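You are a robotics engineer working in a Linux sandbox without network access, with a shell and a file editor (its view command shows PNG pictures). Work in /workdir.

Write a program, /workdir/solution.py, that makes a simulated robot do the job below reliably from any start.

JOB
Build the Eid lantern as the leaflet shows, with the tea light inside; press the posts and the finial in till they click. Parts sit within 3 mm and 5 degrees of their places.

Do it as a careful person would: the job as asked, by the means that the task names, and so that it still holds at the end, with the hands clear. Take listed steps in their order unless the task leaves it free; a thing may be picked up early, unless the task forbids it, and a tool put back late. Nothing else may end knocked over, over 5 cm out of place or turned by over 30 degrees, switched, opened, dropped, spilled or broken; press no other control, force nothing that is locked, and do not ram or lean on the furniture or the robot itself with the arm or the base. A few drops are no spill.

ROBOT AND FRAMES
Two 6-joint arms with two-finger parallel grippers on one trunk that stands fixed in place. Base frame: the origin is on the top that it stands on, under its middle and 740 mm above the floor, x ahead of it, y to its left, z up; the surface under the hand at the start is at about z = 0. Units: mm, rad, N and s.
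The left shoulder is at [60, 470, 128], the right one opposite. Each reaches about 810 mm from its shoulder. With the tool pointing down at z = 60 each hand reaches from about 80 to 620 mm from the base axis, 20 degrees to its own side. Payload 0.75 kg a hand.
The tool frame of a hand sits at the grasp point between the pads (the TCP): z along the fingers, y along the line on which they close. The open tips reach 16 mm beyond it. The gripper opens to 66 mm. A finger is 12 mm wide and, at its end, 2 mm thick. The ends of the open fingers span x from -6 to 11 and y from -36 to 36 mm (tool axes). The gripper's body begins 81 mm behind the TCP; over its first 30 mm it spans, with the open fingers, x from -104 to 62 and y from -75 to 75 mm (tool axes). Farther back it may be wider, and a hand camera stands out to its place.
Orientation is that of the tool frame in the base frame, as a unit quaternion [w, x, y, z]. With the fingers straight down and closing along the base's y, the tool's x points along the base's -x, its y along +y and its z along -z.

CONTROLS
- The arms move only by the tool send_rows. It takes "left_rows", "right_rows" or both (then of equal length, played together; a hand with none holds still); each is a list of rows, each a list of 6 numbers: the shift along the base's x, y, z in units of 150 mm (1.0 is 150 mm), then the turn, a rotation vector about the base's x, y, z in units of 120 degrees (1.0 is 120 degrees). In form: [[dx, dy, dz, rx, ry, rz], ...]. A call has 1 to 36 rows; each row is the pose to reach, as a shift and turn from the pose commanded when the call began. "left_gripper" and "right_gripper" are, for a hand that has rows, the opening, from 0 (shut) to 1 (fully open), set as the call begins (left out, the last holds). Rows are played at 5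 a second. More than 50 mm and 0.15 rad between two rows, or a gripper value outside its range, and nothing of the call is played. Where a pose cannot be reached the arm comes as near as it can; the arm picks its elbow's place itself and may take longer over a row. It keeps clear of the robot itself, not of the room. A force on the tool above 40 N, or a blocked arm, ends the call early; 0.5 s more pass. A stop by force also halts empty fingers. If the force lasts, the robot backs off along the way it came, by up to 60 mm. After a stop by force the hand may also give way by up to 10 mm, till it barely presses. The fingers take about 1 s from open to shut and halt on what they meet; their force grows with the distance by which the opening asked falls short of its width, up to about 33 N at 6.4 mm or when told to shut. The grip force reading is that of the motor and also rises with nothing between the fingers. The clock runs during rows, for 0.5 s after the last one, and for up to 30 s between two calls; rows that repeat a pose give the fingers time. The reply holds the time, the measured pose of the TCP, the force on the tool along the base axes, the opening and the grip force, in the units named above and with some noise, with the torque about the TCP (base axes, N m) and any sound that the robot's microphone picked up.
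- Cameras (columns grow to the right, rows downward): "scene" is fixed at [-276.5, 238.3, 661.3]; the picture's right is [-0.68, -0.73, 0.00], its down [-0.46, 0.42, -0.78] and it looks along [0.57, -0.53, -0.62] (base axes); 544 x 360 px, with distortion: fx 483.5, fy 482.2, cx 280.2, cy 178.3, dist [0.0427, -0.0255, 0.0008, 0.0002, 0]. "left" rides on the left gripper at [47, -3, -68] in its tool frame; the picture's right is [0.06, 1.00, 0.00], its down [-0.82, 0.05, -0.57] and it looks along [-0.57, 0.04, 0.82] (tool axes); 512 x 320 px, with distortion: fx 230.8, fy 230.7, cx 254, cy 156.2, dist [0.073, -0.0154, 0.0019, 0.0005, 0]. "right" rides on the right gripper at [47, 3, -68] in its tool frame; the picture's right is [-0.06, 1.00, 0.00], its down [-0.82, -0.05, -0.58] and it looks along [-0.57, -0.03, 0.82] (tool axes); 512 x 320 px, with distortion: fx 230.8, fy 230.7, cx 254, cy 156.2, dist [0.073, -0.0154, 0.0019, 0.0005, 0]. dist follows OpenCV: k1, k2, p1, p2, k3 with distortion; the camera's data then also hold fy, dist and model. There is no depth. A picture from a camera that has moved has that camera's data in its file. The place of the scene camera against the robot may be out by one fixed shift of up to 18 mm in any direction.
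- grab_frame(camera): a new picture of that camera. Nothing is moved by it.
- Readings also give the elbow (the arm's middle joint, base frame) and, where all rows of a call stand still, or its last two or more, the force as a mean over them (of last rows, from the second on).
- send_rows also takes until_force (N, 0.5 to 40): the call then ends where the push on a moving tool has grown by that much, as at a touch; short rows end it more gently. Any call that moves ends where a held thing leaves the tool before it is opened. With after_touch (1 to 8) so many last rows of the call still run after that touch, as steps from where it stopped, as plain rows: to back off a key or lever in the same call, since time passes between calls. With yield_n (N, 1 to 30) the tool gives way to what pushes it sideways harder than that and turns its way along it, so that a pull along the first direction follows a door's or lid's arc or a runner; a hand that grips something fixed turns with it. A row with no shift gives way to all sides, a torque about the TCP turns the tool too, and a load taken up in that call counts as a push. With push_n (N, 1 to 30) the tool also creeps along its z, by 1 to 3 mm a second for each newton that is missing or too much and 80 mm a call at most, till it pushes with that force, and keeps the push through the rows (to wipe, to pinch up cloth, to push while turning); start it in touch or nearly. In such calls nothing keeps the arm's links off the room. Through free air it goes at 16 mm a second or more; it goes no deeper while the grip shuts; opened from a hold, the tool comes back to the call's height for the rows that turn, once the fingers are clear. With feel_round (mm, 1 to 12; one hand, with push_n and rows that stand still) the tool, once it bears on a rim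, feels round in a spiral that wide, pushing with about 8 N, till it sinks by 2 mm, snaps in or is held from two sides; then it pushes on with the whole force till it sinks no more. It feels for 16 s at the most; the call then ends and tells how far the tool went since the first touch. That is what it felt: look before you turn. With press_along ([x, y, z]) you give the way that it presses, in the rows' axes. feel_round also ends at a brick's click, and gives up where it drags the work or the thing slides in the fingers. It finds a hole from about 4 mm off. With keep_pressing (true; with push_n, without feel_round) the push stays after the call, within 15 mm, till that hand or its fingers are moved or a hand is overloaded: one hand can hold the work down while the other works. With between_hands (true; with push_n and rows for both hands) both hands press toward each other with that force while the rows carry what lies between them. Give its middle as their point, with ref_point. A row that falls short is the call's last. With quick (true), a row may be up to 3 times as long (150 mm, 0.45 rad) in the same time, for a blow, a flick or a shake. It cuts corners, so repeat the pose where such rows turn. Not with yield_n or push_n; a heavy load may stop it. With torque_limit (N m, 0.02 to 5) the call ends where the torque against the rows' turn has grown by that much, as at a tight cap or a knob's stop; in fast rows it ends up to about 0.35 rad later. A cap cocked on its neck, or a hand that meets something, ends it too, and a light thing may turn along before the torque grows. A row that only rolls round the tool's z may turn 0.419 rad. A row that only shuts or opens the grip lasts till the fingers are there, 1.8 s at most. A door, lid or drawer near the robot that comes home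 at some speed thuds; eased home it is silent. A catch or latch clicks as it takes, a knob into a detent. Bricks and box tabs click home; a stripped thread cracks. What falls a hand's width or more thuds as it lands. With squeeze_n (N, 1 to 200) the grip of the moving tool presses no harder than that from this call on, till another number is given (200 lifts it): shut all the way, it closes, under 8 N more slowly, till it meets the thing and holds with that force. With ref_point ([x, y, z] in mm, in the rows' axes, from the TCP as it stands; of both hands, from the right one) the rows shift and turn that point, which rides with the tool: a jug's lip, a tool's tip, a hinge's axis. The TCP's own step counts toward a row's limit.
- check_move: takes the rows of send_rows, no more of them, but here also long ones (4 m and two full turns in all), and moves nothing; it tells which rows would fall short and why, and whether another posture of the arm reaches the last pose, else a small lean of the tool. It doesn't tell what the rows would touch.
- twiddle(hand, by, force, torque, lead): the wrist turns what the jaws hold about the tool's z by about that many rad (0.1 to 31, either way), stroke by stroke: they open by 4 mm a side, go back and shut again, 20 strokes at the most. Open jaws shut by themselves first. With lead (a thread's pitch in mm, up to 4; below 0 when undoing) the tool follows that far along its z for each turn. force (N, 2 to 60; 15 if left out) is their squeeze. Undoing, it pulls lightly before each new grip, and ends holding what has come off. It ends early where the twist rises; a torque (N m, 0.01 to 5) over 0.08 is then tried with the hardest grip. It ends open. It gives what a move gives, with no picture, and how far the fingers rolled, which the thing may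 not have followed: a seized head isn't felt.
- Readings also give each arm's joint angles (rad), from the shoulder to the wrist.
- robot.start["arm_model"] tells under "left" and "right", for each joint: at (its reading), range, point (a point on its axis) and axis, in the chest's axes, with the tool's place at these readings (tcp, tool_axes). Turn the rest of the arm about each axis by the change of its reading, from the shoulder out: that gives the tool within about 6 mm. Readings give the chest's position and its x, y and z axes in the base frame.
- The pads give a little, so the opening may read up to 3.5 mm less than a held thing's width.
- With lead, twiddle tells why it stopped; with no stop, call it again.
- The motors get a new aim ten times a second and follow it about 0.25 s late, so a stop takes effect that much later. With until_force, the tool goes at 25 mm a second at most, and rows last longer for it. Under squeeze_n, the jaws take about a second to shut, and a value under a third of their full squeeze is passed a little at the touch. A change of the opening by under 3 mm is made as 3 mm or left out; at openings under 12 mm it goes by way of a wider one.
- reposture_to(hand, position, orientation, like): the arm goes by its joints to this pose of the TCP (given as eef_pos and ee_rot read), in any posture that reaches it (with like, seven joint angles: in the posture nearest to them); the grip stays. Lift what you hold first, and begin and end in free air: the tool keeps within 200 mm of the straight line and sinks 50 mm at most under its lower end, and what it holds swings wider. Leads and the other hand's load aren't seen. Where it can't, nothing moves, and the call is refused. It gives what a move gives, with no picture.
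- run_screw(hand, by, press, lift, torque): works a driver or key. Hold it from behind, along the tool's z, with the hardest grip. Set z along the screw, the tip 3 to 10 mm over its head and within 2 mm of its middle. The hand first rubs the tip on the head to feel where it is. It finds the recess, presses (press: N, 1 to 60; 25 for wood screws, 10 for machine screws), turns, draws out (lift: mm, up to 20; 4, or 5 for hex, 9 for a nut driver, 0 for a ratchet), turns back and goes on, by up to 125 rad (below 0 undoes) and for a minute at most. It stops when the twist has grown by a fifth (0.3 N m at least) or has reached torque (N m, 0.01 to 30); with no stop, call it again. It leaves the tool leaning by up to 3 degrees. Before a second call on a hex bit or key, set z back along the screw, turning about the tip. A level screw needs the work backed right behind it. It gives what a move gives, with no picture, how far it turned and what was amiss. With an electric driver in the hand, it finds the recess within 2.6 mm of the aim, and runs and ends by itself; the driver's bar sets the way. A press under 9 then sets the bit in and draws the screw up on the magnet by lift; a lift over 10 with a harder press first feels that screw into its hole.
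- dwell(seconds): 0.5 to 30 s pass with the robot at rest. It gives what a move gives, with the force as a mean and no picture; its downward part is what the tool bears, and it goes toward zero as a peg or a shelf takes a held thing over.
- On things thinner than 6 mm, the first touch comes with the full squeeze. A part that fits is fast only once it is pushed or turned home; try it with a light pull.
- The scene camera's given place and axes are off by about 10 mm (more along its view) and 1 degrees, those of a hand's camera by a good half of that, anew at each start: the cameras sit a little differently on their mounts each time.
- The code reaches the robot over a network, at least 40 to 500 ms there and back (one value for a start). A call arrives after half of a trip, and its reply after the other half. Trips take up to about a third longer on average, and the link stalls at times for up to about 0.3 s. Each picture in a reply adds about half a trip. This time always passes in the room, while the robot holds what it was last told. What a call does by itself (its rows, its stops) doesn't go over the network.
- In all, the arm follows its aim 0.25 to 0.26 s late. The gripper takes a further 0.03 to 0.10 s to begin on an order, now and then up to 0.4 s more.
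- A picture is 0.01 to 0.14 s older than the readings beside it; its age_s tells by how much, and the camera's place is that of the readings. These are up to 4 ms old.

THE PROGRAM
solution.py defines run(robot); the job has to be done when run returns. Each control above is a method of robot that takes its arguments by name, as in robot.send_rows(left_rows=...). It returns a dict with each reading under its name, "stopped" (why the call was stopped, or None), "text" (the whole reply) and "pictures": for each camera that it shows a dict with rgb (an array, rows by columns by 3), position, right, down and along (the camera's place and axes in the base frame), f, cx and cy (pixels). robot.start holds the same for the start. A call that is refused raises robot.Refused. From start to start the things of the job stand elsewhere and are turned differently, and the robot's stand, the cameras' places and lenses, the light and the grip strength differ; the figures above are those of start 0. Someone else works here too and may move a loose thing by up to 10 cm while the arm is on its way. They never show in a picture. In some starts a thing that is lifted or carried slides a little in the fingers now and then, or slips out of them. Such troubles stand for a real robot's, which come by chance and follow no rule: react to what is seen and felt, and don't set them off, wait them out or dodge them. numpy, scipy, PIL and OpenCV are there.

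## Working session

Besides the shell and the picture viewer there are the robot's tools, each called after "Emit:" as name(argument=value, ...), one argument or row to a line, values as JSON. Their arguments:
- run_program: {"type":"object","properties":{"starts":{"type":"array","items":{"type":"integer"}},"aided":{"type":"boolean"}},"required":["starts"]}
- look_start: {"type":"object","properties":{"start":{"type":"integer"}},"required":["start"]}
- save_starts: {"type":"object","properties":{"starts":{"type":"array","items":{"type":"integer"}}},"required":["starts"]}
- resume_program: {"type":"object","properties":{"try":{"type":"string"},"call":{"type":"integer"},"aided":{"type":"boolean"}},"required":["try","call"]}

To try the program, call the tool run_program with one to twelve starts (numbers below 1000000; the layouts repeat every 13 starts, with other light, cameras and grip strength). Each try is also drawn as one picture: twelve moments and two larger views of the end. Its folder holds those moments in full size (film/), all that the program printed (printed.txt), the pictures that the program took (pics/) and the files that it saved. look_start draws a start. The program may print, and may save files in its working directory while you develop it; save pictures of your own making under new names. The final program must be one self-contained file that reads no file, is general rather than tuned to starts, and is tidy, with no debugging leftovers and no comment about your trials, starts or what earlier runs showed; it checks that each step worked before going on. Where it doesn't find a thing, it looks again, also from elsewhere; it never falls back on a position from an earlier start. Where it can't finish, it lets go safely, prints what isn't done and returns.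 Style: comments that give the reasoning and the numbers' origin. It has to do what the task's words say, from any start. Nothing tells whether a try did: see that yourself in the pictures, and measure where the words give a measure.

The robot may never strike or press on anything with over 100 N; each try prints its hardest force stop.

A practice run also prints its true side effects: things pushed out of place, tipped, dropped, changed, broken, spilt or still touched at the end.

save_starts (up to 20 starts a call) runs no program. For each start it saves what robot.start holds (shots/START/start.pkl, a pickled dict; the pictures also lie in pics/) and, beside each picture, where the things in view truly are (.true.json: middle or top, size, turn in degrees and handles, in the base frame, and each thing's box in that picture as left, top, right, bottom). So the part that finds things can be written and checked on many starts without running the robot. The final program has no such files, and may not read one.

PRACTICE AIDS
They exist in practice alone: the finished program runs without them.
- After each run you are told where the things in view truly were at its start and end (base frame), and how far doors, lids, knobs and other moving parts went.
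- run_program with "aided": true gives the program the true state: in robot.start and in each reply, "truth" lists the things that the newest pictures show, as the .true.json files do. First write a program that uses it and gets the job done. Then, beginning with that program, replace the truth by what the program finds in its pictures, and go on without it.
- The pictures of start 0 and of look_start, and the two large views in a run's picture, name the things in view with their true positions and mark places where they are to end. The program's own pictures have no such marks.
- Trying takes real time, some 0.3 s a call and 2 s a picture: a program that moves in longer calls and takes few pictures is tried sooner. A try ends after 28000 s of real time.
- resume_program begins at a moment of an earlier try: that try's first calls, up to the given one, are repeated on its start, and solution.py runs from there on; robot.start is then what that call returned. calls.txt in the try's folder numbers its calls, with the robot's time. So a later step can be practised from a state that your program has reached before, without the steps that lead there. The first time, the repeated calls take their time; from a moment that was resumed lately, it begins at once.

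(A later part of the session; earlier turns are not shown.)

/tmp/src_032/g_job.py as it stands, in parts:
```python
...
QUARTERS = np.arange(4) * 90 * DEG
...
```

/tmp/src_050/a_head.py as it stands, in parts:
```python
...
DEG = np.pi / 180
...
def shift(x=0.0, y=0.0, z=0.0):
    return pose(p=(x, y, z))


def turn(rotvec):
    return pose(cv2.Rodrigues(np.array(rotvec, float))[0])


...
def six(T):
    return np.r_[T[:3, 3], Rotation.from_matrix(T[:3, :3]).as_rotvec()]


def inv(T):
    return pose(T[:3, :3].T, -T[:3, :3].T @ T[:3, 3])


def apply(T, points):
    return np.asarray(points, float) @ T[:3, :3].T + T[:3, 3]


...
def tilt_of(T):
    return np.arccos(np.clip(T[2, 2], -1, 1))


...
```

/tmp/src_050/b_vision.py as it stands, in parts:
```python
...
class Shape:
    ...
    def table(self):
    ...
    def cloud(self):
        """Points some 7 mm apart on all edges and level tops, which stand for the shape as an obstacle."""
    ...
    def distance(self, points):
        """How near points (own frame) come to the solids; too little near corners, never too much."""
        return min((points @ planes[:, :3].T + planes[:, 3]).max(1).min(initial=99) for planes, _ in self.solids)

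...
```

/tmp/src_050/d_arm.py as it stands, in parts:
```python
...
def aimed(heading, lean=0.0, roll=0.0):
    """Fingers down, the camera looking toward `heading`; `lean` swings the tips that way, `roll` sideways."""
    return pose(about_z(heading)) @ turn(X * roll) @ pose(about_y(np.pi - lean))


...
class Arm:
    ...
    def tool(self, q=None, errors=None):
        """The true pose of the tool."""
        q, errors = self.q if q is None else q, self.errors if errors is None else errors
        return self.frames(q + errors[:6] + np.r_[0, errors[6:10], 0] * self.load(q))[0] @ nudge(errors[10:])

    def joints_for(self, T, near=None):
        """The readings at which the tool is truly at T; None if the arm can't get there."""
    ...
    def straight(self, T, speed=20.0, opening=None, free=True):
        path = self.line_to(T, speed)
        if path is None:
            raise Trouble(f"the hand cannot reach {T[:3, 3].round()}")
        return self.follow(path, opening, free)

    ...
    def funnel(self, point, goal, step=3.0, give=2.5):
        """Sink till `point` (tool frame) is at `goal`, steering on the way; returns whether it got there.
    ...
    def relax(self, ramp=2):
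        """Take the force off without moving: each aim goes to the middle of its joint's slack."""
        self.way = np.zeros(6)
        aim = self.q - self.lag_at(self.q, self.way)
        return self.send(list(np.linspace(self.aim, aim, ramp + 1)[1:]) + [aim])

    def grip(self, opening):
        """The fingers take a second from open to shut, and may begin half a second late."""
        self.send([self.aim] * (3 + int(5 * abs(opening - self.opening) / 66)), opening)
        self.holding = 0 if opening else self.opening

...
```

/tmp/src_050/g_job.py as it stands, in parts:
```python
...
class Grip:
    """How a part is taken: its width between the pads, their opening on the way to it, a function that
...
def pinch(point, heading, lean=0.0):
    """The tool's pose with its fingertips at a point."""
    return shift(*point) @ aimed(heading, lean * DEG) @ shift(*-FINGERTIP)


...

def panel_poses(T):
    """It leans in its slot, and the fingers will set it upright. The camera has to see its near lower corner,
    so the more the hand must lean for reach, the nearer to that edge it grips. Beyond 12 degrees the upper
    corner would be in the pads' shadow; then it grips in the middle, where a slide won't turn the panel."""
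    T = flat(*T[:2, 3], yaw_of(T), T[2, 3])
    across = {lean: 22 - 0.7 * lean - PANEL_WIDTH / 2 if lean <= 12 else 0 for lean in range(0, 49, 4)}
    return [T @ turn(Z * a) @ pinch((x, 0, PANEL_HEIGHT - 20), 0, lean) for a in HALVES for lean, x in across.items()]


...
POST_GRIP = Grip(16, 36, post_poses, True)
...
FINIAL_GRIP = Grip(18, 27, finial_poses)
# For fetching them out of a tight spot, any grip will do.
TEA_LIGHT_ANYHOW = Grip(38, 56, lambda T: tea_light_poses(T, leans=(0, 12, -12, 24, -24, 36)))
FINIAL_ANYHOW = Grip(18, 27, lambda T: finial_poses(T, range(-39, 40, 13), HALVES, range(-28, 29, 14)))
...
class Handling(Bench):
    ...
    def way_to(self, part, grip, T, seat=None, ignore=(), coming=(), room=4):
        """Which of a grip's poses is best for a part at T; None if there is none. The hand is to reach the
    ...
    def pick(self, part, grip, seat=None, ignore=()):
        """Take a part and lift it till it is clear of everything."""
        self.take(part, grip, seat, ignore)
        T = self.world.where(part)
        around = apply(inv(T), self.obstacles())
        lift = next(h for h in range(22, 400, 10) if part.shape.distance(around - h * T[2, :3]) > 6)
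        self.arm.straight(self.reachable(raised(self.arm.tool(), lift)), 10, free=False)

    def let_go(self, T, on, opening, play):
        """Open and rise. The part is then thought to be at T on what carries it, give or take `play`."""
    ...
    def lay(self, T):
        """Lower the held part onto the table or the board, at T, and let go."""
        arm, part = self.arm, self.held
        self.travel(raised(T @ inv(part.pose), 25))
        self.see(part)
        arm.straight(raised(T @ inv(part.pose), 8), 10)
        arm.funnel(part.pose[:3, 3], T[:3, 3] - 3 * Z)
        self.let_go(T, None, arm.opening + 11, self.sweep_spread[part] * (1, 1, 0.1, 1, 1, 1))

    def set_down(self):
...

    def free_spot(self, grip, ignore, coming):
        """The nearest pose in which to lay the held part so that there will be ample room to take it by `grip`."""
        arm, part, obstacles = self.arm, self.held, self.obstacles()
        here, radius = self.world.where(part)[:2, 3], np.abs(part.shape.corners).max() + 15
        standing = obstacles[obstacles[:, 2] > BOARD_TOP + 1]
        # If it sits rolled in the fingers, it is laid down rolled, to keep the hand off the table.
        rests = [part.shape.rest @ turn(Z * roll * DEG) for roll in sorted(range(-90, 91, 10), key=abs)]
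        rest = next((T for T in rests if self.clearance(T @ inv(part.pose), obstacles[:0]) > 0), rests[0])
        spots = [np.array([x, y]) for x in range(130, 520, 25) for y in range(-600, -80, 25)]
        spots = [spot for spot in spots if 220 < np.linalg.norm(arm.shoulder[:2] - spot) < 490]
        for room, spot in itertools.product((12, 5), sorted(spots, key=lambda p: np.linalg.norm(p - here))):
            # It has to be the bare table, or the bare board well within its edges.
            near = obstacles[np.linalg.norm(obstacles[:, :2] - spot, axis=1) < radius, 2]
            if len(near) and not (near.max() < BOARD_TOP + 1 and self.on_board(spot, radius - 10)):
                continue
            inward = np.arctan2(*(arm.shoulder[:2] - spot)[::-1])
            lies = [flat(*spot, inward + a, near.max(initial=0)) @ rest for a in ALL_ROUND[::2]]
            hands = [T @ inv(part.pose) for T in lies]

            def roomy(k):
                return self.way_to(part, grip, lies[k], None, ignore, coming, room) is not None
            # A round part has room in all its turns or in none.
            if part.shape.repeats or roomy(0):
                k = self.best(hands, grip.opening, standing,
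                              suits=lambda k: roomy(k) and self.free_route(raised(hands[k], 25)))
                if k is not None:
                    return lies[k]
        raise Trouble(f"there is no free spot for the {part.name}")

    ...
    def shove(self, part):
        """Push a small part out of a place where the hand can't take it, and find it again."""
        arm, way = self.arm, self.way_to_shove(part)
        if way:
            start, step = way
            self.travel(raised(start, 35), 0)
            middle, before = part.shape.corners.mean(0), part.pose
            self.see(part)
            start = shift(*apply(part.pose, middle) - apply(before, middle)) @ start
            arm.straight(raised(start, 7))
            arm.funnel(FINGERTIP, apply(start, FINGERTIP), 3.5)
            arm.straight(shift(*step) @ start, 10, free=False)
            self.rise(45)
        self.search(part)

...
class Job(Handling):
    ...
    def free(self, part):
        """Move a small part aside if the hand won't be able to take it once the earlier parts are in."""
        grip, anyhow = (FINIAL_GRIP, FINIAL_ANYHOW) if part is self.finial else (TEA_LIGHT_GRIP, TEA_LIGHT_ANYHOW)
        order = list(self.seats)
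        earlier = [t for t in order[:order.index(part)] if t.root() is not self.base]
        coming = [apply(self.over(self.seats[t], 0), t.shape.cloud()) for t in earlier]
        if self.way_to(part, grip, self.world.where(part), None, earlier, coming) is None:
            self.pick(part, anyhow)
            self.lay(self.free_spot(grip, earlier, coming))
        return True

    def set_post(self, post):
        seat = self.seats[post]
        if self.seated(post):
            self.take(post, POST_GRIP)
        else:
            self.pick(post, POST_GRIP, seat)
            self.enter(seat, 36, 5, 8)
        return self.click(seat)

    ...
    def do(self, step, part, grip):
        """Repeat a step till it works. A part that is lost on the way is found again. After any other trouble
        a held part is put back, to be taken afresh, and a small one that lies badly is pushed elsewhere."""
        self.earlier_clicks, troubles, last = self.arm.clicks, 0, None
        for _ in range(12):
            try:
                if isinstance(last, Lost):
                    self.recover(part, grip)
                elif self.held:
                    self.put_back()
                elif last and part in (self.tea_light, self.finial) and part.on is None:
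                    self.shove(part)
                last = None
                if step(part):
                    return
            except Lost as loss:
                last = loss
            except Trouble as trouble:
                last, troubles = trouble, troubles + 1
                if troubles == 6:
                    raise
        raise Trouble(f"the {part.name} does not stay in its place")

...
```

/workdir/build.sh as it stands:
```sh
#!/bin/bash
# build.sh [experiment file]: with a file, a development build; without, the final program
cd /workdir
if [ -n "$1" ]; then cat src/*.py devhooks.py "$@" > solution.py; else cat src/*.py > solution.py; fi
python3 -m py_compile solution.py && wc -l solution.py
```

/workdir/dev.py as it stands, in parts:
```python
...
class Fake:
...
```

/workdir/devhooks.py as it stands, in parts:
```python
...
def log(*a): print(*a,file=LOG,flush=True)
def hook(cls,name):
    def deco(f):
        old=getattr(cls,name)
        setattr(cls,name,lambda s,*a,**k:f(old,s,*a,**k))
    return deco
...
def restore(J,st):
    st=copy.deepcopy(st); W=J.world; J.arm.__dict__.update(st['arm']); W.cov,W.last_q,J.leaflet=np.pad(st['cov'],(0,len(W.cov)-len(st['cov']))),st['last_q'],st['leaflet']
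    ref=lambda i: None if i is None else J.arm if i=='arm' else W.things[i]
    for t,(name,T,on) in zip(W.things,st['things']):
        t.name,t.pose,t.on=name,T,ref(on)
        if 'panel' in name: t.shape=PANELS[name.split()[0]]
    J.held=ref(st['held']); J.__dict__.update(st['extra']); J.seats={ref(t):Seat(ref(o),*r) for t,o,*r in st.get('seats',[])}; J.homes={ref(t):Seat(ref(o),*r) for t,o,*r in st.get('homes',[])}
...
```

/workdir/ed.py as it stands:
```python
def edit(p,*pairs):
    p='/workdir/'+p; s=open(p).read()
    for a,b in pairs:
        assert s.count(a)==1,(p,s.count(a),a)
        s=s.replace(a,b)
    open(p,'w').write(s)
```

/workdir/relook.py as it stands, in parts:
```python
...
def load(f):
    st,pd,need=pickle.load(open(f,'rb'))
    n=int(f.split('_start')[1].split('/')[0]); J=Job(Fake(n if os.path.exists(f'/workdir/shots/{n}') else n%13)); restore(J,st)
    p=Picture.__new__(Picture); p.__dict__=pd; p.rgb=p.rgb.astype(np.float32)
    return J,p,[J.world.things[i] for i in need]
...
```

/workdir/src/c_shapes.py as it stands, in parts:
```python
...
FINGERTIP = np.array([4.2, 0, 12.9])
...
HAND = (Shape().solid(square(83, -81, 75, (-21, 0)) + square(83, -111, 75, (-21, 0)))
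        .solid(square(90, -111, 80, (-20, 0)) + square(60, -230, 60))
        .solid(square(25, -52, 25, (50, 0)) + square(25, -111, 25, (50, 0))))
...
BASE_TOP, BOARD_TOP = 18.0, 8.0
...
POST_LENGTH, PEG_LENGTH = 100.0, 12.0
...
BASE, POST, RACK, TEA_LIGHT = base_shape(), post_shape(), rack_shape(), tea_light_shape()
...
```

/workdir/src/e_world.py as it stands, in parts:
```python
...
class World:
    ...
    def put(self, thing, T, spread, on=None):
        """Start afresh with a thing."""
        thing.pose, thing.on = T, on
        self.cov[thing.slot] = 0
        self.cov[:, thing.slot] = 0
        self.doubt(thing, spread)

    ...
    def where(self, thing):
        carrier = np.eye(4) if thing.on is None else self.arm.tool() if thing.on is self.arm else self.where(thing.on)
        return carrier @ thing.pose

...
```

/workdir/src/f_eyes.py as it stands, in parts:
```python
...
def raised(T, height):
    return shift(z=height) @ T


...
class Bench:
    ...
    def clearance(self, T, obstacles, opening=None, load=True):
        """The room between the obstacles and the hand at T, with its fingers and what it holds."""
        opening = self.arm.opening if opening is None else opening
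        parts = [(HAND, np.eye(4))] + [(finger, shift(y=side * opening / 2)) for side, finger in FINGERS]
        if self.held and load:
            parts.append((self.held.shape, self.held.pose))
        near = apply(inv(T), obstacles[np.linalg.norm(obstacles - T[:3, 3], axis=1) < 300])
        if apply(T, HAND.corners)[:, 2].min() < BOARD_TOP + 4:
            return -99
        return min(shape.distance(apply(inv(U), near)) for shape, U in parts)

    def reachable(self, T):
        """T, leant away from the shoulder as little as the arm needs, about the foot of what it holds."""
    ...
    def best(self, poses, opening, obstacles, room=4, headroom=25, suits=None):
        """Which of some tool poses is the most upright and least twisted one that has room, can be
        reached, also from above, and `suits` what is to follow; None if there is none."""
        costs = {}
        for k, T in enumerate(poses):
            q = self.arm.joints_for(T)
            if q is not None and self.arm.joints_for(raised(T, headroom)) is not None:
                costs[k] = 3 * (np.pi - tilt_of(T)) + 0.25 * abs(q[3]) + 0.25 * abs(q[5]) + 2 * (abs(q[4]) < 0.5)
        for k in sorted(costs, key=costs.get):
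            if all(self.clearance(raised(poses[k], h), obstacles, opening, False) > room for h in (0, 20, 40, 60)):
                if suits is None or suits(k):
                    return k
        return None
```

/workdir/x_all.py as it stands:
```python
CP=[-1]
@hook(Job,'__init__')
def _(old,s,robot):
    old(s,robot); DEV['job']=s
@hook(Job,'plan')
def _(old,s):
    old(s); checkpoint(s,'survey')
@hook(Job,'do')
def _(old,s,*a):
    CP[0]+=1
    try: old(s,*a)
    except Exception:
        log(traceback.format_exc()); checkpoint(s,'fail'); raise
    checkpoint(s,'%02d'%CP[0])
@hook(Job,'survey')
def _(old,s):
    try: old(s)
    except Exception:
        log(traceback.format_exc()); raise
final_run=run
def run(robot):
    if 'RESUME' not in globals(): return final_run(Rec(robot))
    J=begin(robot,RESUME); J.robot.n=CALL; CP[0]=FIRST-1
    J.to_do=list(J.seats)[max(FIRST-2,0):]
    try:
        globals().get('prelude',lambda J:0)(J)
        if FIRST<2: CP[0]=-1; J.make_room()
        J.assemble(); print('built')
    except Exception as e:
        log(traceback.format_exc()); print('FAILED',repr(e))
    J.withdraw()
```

```bash
cd /workdir; cat > /tmp/e.py <<'E'
from ed import edit
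edit('src/g_job.py',
('''def panel_poses(T):
''','''def fallen_post_poses(places, angles):
    """By a pair of its faces, at places along it and at angles to it (0 is from its top), with the tips 5 mm
    past its axis, and without the rest of it meeting the hand."""
    grips = [pinch((0, 0, z), way, a) @ shift(z=5) for z in places for way in QUARTERS for a in angles]
    grips = [G for G in grips if HAND.distance(apply(inv(G), POST.cloud())) > 5]
    return lambda T: [T @ G for G in grips]


def panel_poses(T):
'''),
('''# For fetching them out of a tight spot, any grip will do.
''','''# Held near its top and at 60 degrees at most, a post can be stood up with the hand clear of the table.
POST_BY_TOP = Grip(16, 30, fallen_post_poses((85, 70), range(-60, 61, 10)), True)
# For fetching them out of a tight spot, any grip will do.
POST_ANYHOW = Grip(16, 26, fallen_post_poses((50, 70, 30, 88, 12), range(-130, 131, 20)), True)
'''),
('''        self.let_go(T, None, arm.opening + 11, self.sweep_spread[part] * (1, 1, 0.1, 1, 1, 1))
''','''        opening = arm.opening + (20 if part in self.posts else 11)
        self.let_go(T, None, opening, self.sweep_spread[part] * (1, 1, 0.1, 1, 1, 1))
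'''),
('''    def free_spot(self, grip, ignore, coming):
        """The nearest pose in which to lay the held part so that there will be ample room to take it by `grip`."""
        arm, part, obstacles = self.arm, self.held, self.obstacles()
        here, radius = self.world.where(part)[:2, 3], np.abs(part.shape.corners).max() + 15
        standing = obstacles[obstacles[:, 2] > BOARD_TOP + 1]
        # If it sits rolled in the fingers, it is laid down rolled, to keep the hand off the table.
        rests = [part.shape.rest @ turn(Z * roll * DEG) for roll in sorted(range(-90, 91, 10), key=abs)]
        rest = next((T for T in rests if self.clearance(T @ inv(part.pose), obstacles[:0]) > 0), rests[0])
''','''    def free_spot(self, rest, grip, ignore=(), coming=()):
        """The nearest place in which to lay the held part, resting so, with ample room to take it by `grip`."""
        arm, part, obstacles = self.arm, self.held, self.obstacles()
        here, radius = self.world.where(part)[:2, 3], max(np.abs(apply(rest, part.shape.corners)[:, :2]).max(), 35) + 15
        standing = obstacles[obstacles[:, 2] > BOARD_TOP + 1]
        # If it sits rolled in the fingers, it is laid down rolled, to keep the hand off the table.
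        rolls = (0, 90, -90, 180) if part in self.posts else sorted(range(-90, 91, 10), key=abs)
        rests = [rest @ turn(Z * roll * DEG) for roll in rolls]
        rest = next((T for T in rests if self.clearance(T @ inv(part.pose), obstacles[:0], load=False) > 0), rest)
'''),
('''self.lay(self.free_spot(grip, earlier, coming))''','''self.lay(self.free_spot(part.shape.rest, grip, earlier, coming))'''),
('''            arm.funnel(FINGERTIP, apply(start, FINGERTIP), 3.5)
''','''            if not arm.funnel(FINGERTIP, apply(start, FINGERTIP), 3.5):
                # The tips have touched down, and would jam if they were dragged along.
                start = raised(arm.tool(), 3)
                arm.relax()
                arm.straight(start, free=False)
'''),
('''    def set_post(self, post):
        seat = self.seats[post]
''','''    def stand_up(self, post):
        """Stand a fallen post on its peg. If it has to be taken in a way that won't do for that,
        it is laid down where there is room for a better grip."""
        by_top = self.way_to(post, POST_BY_TOP, self.world.where(post), room=1.5) is not None
        self.pick(post, POST_BY_TOP if by_top else POST_ANYHOW)
        try:
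            self.lay(self.free_spot(shift(z=PEG_LENGTH), POST_GRIP))
        except Trouble:
            self.lay(self.free_spot(shift(z=8) @ turn(X * 90 * DEG) @ shift(z=-POST_LENGTH / 2), POST_BY_TOP))

    def set_post(self, post):
        seat = self.seats[post]
        if tilt_of(self.world.where(post)) > 10 * DEG:
            self.stand_up(post)
            return False
'''),
('''                elif last and part in (self.tea_light, self.finial) and part.on is None:
''','''                elif last and part is not self.roof and part.on is None:
'''))
edit('src/f_eyes.py',
('''            return -99
        return min(shape.distance(apply(inv(U), near)) for shape, U in parts)
''','''            return -99
        over_table = apply(T @ parts[-1][1], parts[-1][0].corners)[:, 2].min() if self.held and load else 99
        return min(over_table, *(shape.distance(apply(inv(U), near)) for shape, U in parts))
'''),
('''            if q is not None and self.arm.joints_for(raised(T, headroom)) is not None:
''','''            if q is not None and abs(T[2, 1]) < 0.7 and self.arm.joints_for(raised(T, headroom)) is not None:
'''),
('''        reached, also from above, and `suits` what is to follow; None if there is none."""''',
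'''        reached, also from above, is rolled by under 45 degrees and `suits` what is to follow; else None."""'''))
E
PYTHONPATH=. python3 /tmp/e.py
cat > t_stand2.py <<'E'
from relook import *
import time
for run in ('050_start67','050_start71','050_start70'):
    n=int(run.split('start')[1]); J=Job(Fake(n%13)); restore(J,pickle.load(open(f'runs/{run}/cp_02.pkl','rb')))
    post=J.posts[1]
    for z in (85,70):
        for a in (-70,-60,-50,50,60,70,90):
            G=pinch((0,0,z),0,a)@shift(z=5); J.world.put(post,inv(G),J.IN_GRIP,J.arm); J.held=post
            J.arm.q=J.arm.joints_for(shift(300,-300,150)@aimed(0))
            t=time.time()
            try: T=J.free_spot(shift(z=12),POST_GRIP); print(run,z,a,T[:3,3],J.arm.joints_for(T@G)/DEG,'%.1f'%(time.time()-t))
            except Trouble as e: print(run,z,a,e,'%.1f'%(time.time()-t))
E
python3 t_stand2.py
```

```text
050_start67 85 -70 [ 480. -300.   12.] [  41.31   12.27  131.65 -111.35   51.65  -38.  ] 0.6
050_start67 85 -60 [ 430. -300.   12.] [ 44.8    1.69 137.42 -96.88  43.32 -51.01] 0.2
050_start67 85 -50 [ 430. -300.   12.] [ 41.57  -1.06 132.74 -75.62  36.16 -74.2 ] 0.1
050_start67 85 50 [ 230. -175.   12.] [ 84.85  13.59 110.83 -42.75  85.67 128.39] 0.2
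050_start67 85 60 [ 230. -175.   12.] [ 87.75  18.4  110.23 -48.44  91.43 133.48] 0.2
050_start67 85 70 [ 205. -175.   12.] [100.     9.48 133.81 -71.44  79.02 139.84] 0.2
050_start67 85 90 [ 205. -175.   12.] [102.75  23.59 133.79 -80.05  94.76 155.06] 0.2
050_start67 70 -70 [ 305. -425.   20.] [-28.06  16.   127.22  48.79  95.41  24.7 ] 0.5
050_start67 70 -60 [ 430. -300.   12.] [  44.8     4.42  138.13 -100.62   43.93  -45.96] 0.2
050_start67 70 -50 [ 430. -300.   12.] [ 41.57   1.23 133.76 -80.36  35.55 -68.45] 0.1
050_start67 70 50 [ 230. -175.   12.] [ 84.85  15.27 111.77 -42.96  83.79 130.23] 0.1
050_start67 70 60 [ 230. -175.   12.] [ 87.75  20.24 110.88 -48.47  89.82 135.39] 0.2
050_start67 70 70 [ 230. -175.   12.] [ 94.88  13.41 132.15 -73.    77.63 141.85] 0.2
050_start67 70 90 [ 305. -425.   20.] [ 50.34  28.18 125.47 -51.32 107.66 156.65] 0.3
050_start71 85 -70 [ 430. -300.   12.] [ -4.52  19.63 119.12  78.25  75.67  43.22] 0.2
050_start71 85 -60 [ 430. -300.   12.] [ 51.36  14.32 118.92 -68.36  68.33 -51.02] 0.3
050_start71 85 -50 [ 430. -300.   12.] [ 48.11  10.71 116.89 -58.3   63.05 -61.77] 0.2
050_start71 85 50 [ 230. -225.   12.] [ 74.68  17.26 104.63 -28.69  99.67 146.64] 0.1
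050_start71 85 60 [ 230. -225.   12.] [ 76.61  22.94 102.03 -32.5  106.32 148.6 ] 0.1
050_start71 85 70 [ 230. -225.   12.] [ 88.03  18.29 118.14 -50.99  96.73 145.11] 0.2
050_start71 85 90 [ 155. -250.   12.] [107.34  25.54 127.3  -50.79 107.93 159.68] 0.2
050_start71 70 -70 there is no free spot for the post 0.7
050_start71 70 -60 [ 430. -300.   12.] [ -2.19  17.04 118.47  71.12  68.14  49.55] 0.2
050_start71 70 -50 [ 430. -300.   12.] [  1.02  13.23 116.74  61.37  62.55  60.25] 0.1
050_start71 70 50 [ 230. -225.   12.] [ 74.68  18.82 105.56 -28.52  97.5  147.89] 0.1
050_start71 70 60 [ 230. -225.   12.] [ 66.02  31.38  90.66 -16.68 116.01 162.68] 0.1
050_start71 70 70 [ 230. -225.   12.] [ 88.03  20.48 118.52 -50.81  95.15 147.14] 0.2
050_start71 70 90 there is no free spot for the post 0.6
050_start70 85 -70 [ 380. -175.   12.] [ 22.02   9.89 135.85 109.95  49.7   40.16] 0.3
050_start70 85 -60 [ 405. -250.   12.] [  52.82    1.73  137.58 -100.09   40.06  -42.18] 0.1
050_start70 85 -50 [ 405. -250.   12.] [ 49.59  -1.   132.85 -78.87  33.03 -65.33] 0.1
050_start70 85 50 [ 205. -250.   12.] [  34.84   12.44  112.84   26.33   94.93 -143.13] 0.1
050_start70 85 60 [ 205. -250.   12.] [  32.86   18.44  110.46   29.56  101.29 -145.48] 0.2
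050_start70 85 70 [ 205. -250.   12.] [  31.5    24.38  108.47   32.56  107.41 -147.28] 0.2
050_start70 85 90 [ 205. -250.   12.] [ 95.29  27.9  123.76 -57.06 105.19 163.3 ] 0.2
050_start70 70 -70 there is no free spot for the post 1.6
050_start70 70 -60 [ 405. -225.   12.] [  54.68    6.28  135.57 -103.76   39.87  -38.26] 0.2
050_start70 70 -50 [ 405. -250.   12.] [ 49.59   1.27 133.88 -83.53  32.39 -59.65] 0.1
050_start70 70 50 [ 205. -250.   12.] [  45.49   20.16  104.15   12.6   101.72 -157.78] 0.2
050_start70 70 60 [ 205. -250.   12.] [  32.86   20.27  111.12   29.27   99.16 -146.81] 0.1
050_start70 70 70 [ 205. -250.   12.] [  31.5    26.35  108.82   32.12  105.51 -148.66] 0.1
050_start70 70 90 there is no free spot for the post 1.4
```

```bash
cd /workdir; cat > x_only.py <<'E'
@hook(Job,'make_room')
def _(old,s): CP[0]=1
@hook(Handling,'lay')
def _(old,s,T):
    part=s.held; log('   !! LAY',part.name,T[:3,3],'tilt %.0f'%(tilt_of(T)/DEG),'grip',six(part.pose)*[1,1,1,57.3,57.3,57.3]); old(s,T)
E
./build.sh x_all.py x_pfall.py x_only.py
```

```text
2260 solution.py
```

Emit:
run_program(
  starts=[77,78,79,80],
  aided=true,
)

```text
start 77: the program ran to its end; ended at 965 s after 609 calls; force stops 0; side effects: none; picture: runs/051_start77/film.png
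truly, at the start (base frame, mm): lantern base middle [284.0, -191.0, 11.0], turned 174.0 degrees; green lantern panel middle [417.0, -26.0, 57.0], turned -101.0 degrees; purple lantern panel middle [384.0, -19.0, 57.0], turned -101.0 degrees; purple lantern panel middle [317.0, -6.0, 57.0], turned -101.0 degrees; green lantern panel middle [350.0, -12.0, 57.0], turned -101.0 degrees; battery tea light middle [93.0, -231.0, 18.0], turned -60.0 degrees; lantern roof middle [327.0, -416.0, 39.0], turned -116.0 degrees; lantern post middle [219.0, 42.0, 65.0], turned -101.0 degrees; lantern post middle [208.0, -13.0, 65.0], turned -101.0 degrees; lantern post middle [273.0, 31.0, 65.0], turned -101.0 degrees; lantern post middle [262.0, -23.0, 65.0], turned -101.0 degrees; crescent finial middle [392.0, -231.0, 9.0], turned 143.0 degrees; green t-shirt middle [254.0, 258.0, 23.0], its own corners (two of the hem, then the upper outer ends) [[165.0, 238.0, 2.0], [235.0, 179.0, 15.0], [309.0, 170.0, 11.0], [219.0, 359.0, 1.0]], the middle of its top edge [361.0, 225.0, 14.0], 24% lying open; lantern parts board middle [311.0, -391.0, 10.0], turned -88.0 degrees; lantern leaflet middle [569.0, -170.0, 133.0], turned -90.0 degrees
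truly, at the end (base frame, mm): lantern base middle [282.0, -195.0, 11.0], turned 173.0 degrees; green lantern panel middle [416.0, -26.0, 56.0], turned -101.0 degrees; purple lantern panel middle [382.0, -19.0, 56.0], turned -101.0 degrees; purple lantern panel middle [321.0, -7.0, 56.0], turned -101.0 degrees; green lantern panel middle [350.0, -13.0, 57.0], turned -101.0 degrees; battery tea light middle [93.0, -231.0, 18.0], turned -60.0 degrees; lantern roof middle [327.0, -416.0, 39.0], turned -116.0 degrees; lantern post middle [151.0, -23.0, 18.0], turned -53.0 degrees; lantern post middle [246.0, -149.0, 62.0], turned -98.0 degrees; lantern post middle [319.0, -242.0, 62.0], turned 174.0 degrees; lantern post middle [329.0, -159.0, 62.0], turned -97.0 degrees; crescent finial middle [392.0, -231.0, 9.0], turned 143.0 degrees; green t-shirt middle [254.0, 258.0, 23.0], its own corners (two of the hem, then the upper outer ends) [[165.0, 238.0, 2.0], [235.0, 179.0, 15.0], [309.0, 170.0, 11.0], [219.0, 359.0, 1.0]], the middle of its top edge [361.0, 225.0, 14.0], 24% lying open; lantern parts board middle [311.0, -391.0, 10.0], turned -88.0 degrees
Stopped: the post is nowhere to be seen. Not in place: post.

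start 78: the program ran to its end; ended at 623 s after 320 calls; force stops 1, the hardest at 50 N; side effects: none; picture: runs/051_start78/film.png
truly, at the start (base frame, mm): lantern base middle [360.0, -145.0, 11.0], turned -20.0 degrees; green lantern panel middle [330.0, 8.0, 57.0], turned -94.0 degrees; purple lantern panel middle [296.0, 11.0, 57.0], turned -94.0 degrees; purple lantern panel middle [228.0, 16.0, 57.0], turned -94.0 degrees; green lantern panel middle [262.0, 14.0, 57.0], turned -94.0 degrees; battery tea light middle [132.0, -168.0, 18.0], turned -154.0 degrees; lantern roof middle [305.0, -445.0, 37.0], turned -145.0 degrees; lantern post middle [125.0, 53.0, 65.0], turned -94.0 degrees; lantern post middle [121.0, -3.0, 65.0], turned -94.0 degrees; lantern post middle [180.0, 48.0, 65.0], turned -94.0 degrees; lantern post middle [176.0, -8.0, 65.0], turned -94.0 degrees; crescent finial middle [378.0, -265.0, 9.0], turned 87.0 degrees; lantern parts board middle [282.0, -347.0, 10.0], turned -95.0 degrees; green t-shirt middle [254.0, 258.0, 23.0], its own corners (two of the hem, then the upper outer ends) [[165.0, 238.0, 2.0], [235.0, 179.0, 15.0], [309.0, 170.0, 11.0], [219.0, 359.0, 1.0]], the middle of its top edge [361.0, 225.0, 14.0], 24% lying open; lantern leaflet middle [569.0, -170.0, 133.0], turned -90.0 degrees
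truly, at the end (base frame, mm): lantern base middle [358.0, -141.0, 11.0], turned -21.0 degrees; green lantern panel middle [329.0, 9.0, 57.0], turned -94.0 degrees; purple lantern panel middle [296.0, 11.0, 57.0], turned -95.0 degrees; purple lantern panel middle [228.0, 17.0, 57.0], turned -94.0 degrees; green lantern panel middle [262.0, 14.0, 57.0], turned -94.0 degrees; battery tea light middle [132.0, -168.0, 18.0], turned -154.0 degrees; lantern roof middle [344.0, -403.0, 37.0], turned -155.0 degrees; lantern post middle [125.0, 53.0, 65.0], turned -95.0 degrees; lantern post middle [121.0, -3.0, 65.0], turned -95.0 degrees; lantern post middle [266.0, -290.0, 16.0], turned 168.0 degrees; lantern post middle [412.0, -117.0, 62.0], turned -21.0 degrees; crescent finial middle [384.0, -222.0, 9.0], turned 76.0 degrees; lantern parts board middle [315.0, -295.0, 10.0], turned -98.0 degrees; green t-shirt middle [254.0, 258.0, 23.0], its own corners (two of the hem, then the upper outer ends) [[165.0, 238.0, 2.0], [235.0, 179.0, 15.0], [309.0, 170.0, 11.0], [219.0, 359.0, 1.0]], the middle of its top edge [361.0, 225.0, 14.0], 24% lying open; lantern parts rack middle [217.0, 17.0, 11.0], turned -94.0 degrees; lantern leaflet middle [576.0, -172.0, 133.0], turned -89.0 degrees
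Stopped: there is no free spot for the post. Not in place: post, post, post.

start 79: the program ran to its end; ended at 643 s after 411 calls; force stops 0; side effects: none; picture: runs/051_start79/film.png
truly, at the start (base frame, mm): lantern base middle [344.0, -171.0, 11.0], turned -43.0 degrees; green lantern panel middle [431.0, 12.0, 57.0], turned -86.0 degrees; purple lantern panel middle [397.0, 10.0, 57.0], turned -86.0 degrees; purple lantern panel middle [329.0, 6.0, 57.0], turned -86.0 degrees; green lantern panel middle [363.0, 8.0, 57.0], turned -86.0 degrees; battery tea light middle [475.0, -136.0, 18.0], turned -58.0 degrees; lantern roof middle [409.0, -403.0, 37.0], turned -1.0 degrees; lantern post middle [222.0, 27.0, 65.0], turned -86.0 degrees; lantern post middle [225.0, -29.0, 65.0], turned -86.0 degrees; lantern post middle [277.0, 30.0, 65.0], turned -86.0 degrees; lantern post middle [280.0, -26.0, 65.0], turned -86.0 degrees; crescent finial middle [302.0, -470.0, 17.0], turned 158.0 degrees; lantern parts rack middle [318.0, 5.0, 11.0], turned -86.0 degrees; green t-shirt middle [304.0, 208.0, 23.0], its own corners (two of the hem, then the upper outer ends) [[215.0, 188.0, 2.0], [285.0, 129.0, 15.0], [359.0, 120.0, 11.0], [269.0, 309.0, 1.0]], the middle of its top edge [411.0, 175.0, 14.0], 24% lying open; lantern parts board middle [289.0, -454.0, 10.0], turned -88.0 degrees; lantern leaflet middle [618.0, -235.0, 133.0], turned -90.0 degrees
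truly, at the end (base frame, mm): lantern base middle [340.0, -175.0, 11.0], turned -41.0 degrees; green lantern panel middle [435.0, 13.0, 56.0], turned -86.0 degrees; purple lantern panel middle [395.0, 10.0, 56.0], turned -86.0 degrees; purple lantern panel middle [328.0, 5.0, 57.0], turned -86.0 degrees; green lantern panel middle [362.0, 7.0, 57.0], turned -86.0 degrees; battery tea light middle [475.0, -136.0, 18.0], turned -58.0 degrees; lantern roof middle [409.0, -403.0, 37.0], turned -1.0 degrees; lantern post middle [281.0, -179.0, 62.0], turned -131.0 degrees; lantern post middle [336.0, -115.0, 62.0], turned -131.0 degrees; lantern post middle [344.0, -234.0, 62.0], turned 139.0 degrees; lantern post middle [399.0, -171.0, 62.0], turned -40.0 degrees; crescent finial middle [302.0, -470.0, 17.0], turned 158.0 degrees; lantern parts rack middle [318.0, 4.0, 11.0], turned -86.0 degrees; green t-shirt middle [304.0, 208.0, 23.0], its own corners (two of the hem, then the upper outer ends) [[215.0, 188.0, 2.0], [285.0, 129.0, 15.0], [359.0, 120.0, 11.0], [269.0, 309.0, 1.0]], the middle of its top edge [411.0, 175.0, 14.0], 24% lying open; lantern leaflet middle [618.0, -235.0, 133.0], turned -90.0 degrees; lantern parts board middle [289.0, -454.0, 10.0], turned -88.0 degrees
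The lantern is built.

start 80: the program ran to its end; ended at 996 s after 523 calls; force stops 0; side effects: none; picture: runs/051_start80/film.png
truly, at the start (base frame, mm): lantern base middle [330.0, -213.0, 11.0], turned 171.0 degrees; green lantern panel middle [420.0, 38.0, 57.0], turned -67.0 degrees; purple lantern panel middle [389.0, 25.0, 57.0], turned -67.0 degrees; purple lantern panel middle [326.0, -2.0, 57.0], turned -67.0 degrees; green lantern panel middle [357.0, 11.0, 57.0], turned -67.0 degrees; battery tea light middle [229.0, -354.0, 26.0], turned -151.0 degrees; lantern roof middle [423.0, -448.0, 39.0], turned 1.0 degrees; lantern post middle [218.0, -18.0, 65.0], turned -67.0 degrees; lantern post middle [240.0, -69.0, 65.0], turned -67.0 degrees; lantern post middle [269.0, 4.0, 65.0], turned -67.0 degrees; lantern post middle [291.0, -48.0, 65.0], turned -67.0 degrees; crescent finial middle [151.0, -272.0, 9.0], turned 148.0 degrees; lantern parts board middle [322.0, -439.0, 10.0], turned -98.0 degrees; green t-shirt middle [304.0, 208.0, 23.0], its own corners (two of the hem, then the upper outer ends) [[215.0, 188.0, 2.0], [285.0, 129.0, 15.0], [359.0, 120.0, 11.0], [269.0, 309.0, 1.0]], the middle of its top edge [411.0, 175.0, 14.0], 24% lying open; lantern leaflet middle [619.0, -220.0, 133.0], turned -90.0 degrees
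truly, at the end (base frame, mm): lantern base middle [329.0, -214.0, 11.0], turned 171.0 degrees; green lantern panel middle [417.0, 40.0, 56.0], turned -69.0 degrees; purple lantern panel middle [385.0, 28.0, 56.0], turned -69.0 degrees; purple lantern panel middle [322.0, 3.0, 56.0], turned -69.0 degrees; green lantern panel middle [353.0, 15.0, 56.0], turned -69.0 degrees; battery tea light middle [229.0, -354.0, 26.0], turned -151.0 degrees; lantern roof middle [423.0, -448.0, 39.0], turned 1.0 degrees; lantern post middle [215.0, -9.0, 65.0], turned -69.0 degrees; lantern post middle [300.0, -102.0, 27.0], turned 177.0 degrees; lantern post middle [364.0, -262.0, 62.0], turned 81.0 degrees; lantern post middle [377.0, -179.0, 62.0], turned 171.0 degrees; crescent finial middle [151.0, -272.0, 9.0], turned 148.0 degrees; green t-shirt middle [304.0, 208.0, 23.0], its own corners (two of the hem, then the upper outer ends) [[215.0, 188.0, 2.0], [285.0, 129.0, 15.0], [359.0, 120.0, 11.0], [269.0, 309.0, 1.0]], the middle of its top edge [411.0, 175.0, 14.0], 24% lying open; lantern parts rack middle [313.0, 0.0, 11.0], turned -69.0 degrees; lantern leaflet middle [619.0, -220.0, 133.0], turned -90.0 degrees
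Stopped: the post could not be gripped. Not in place: post, post.
```

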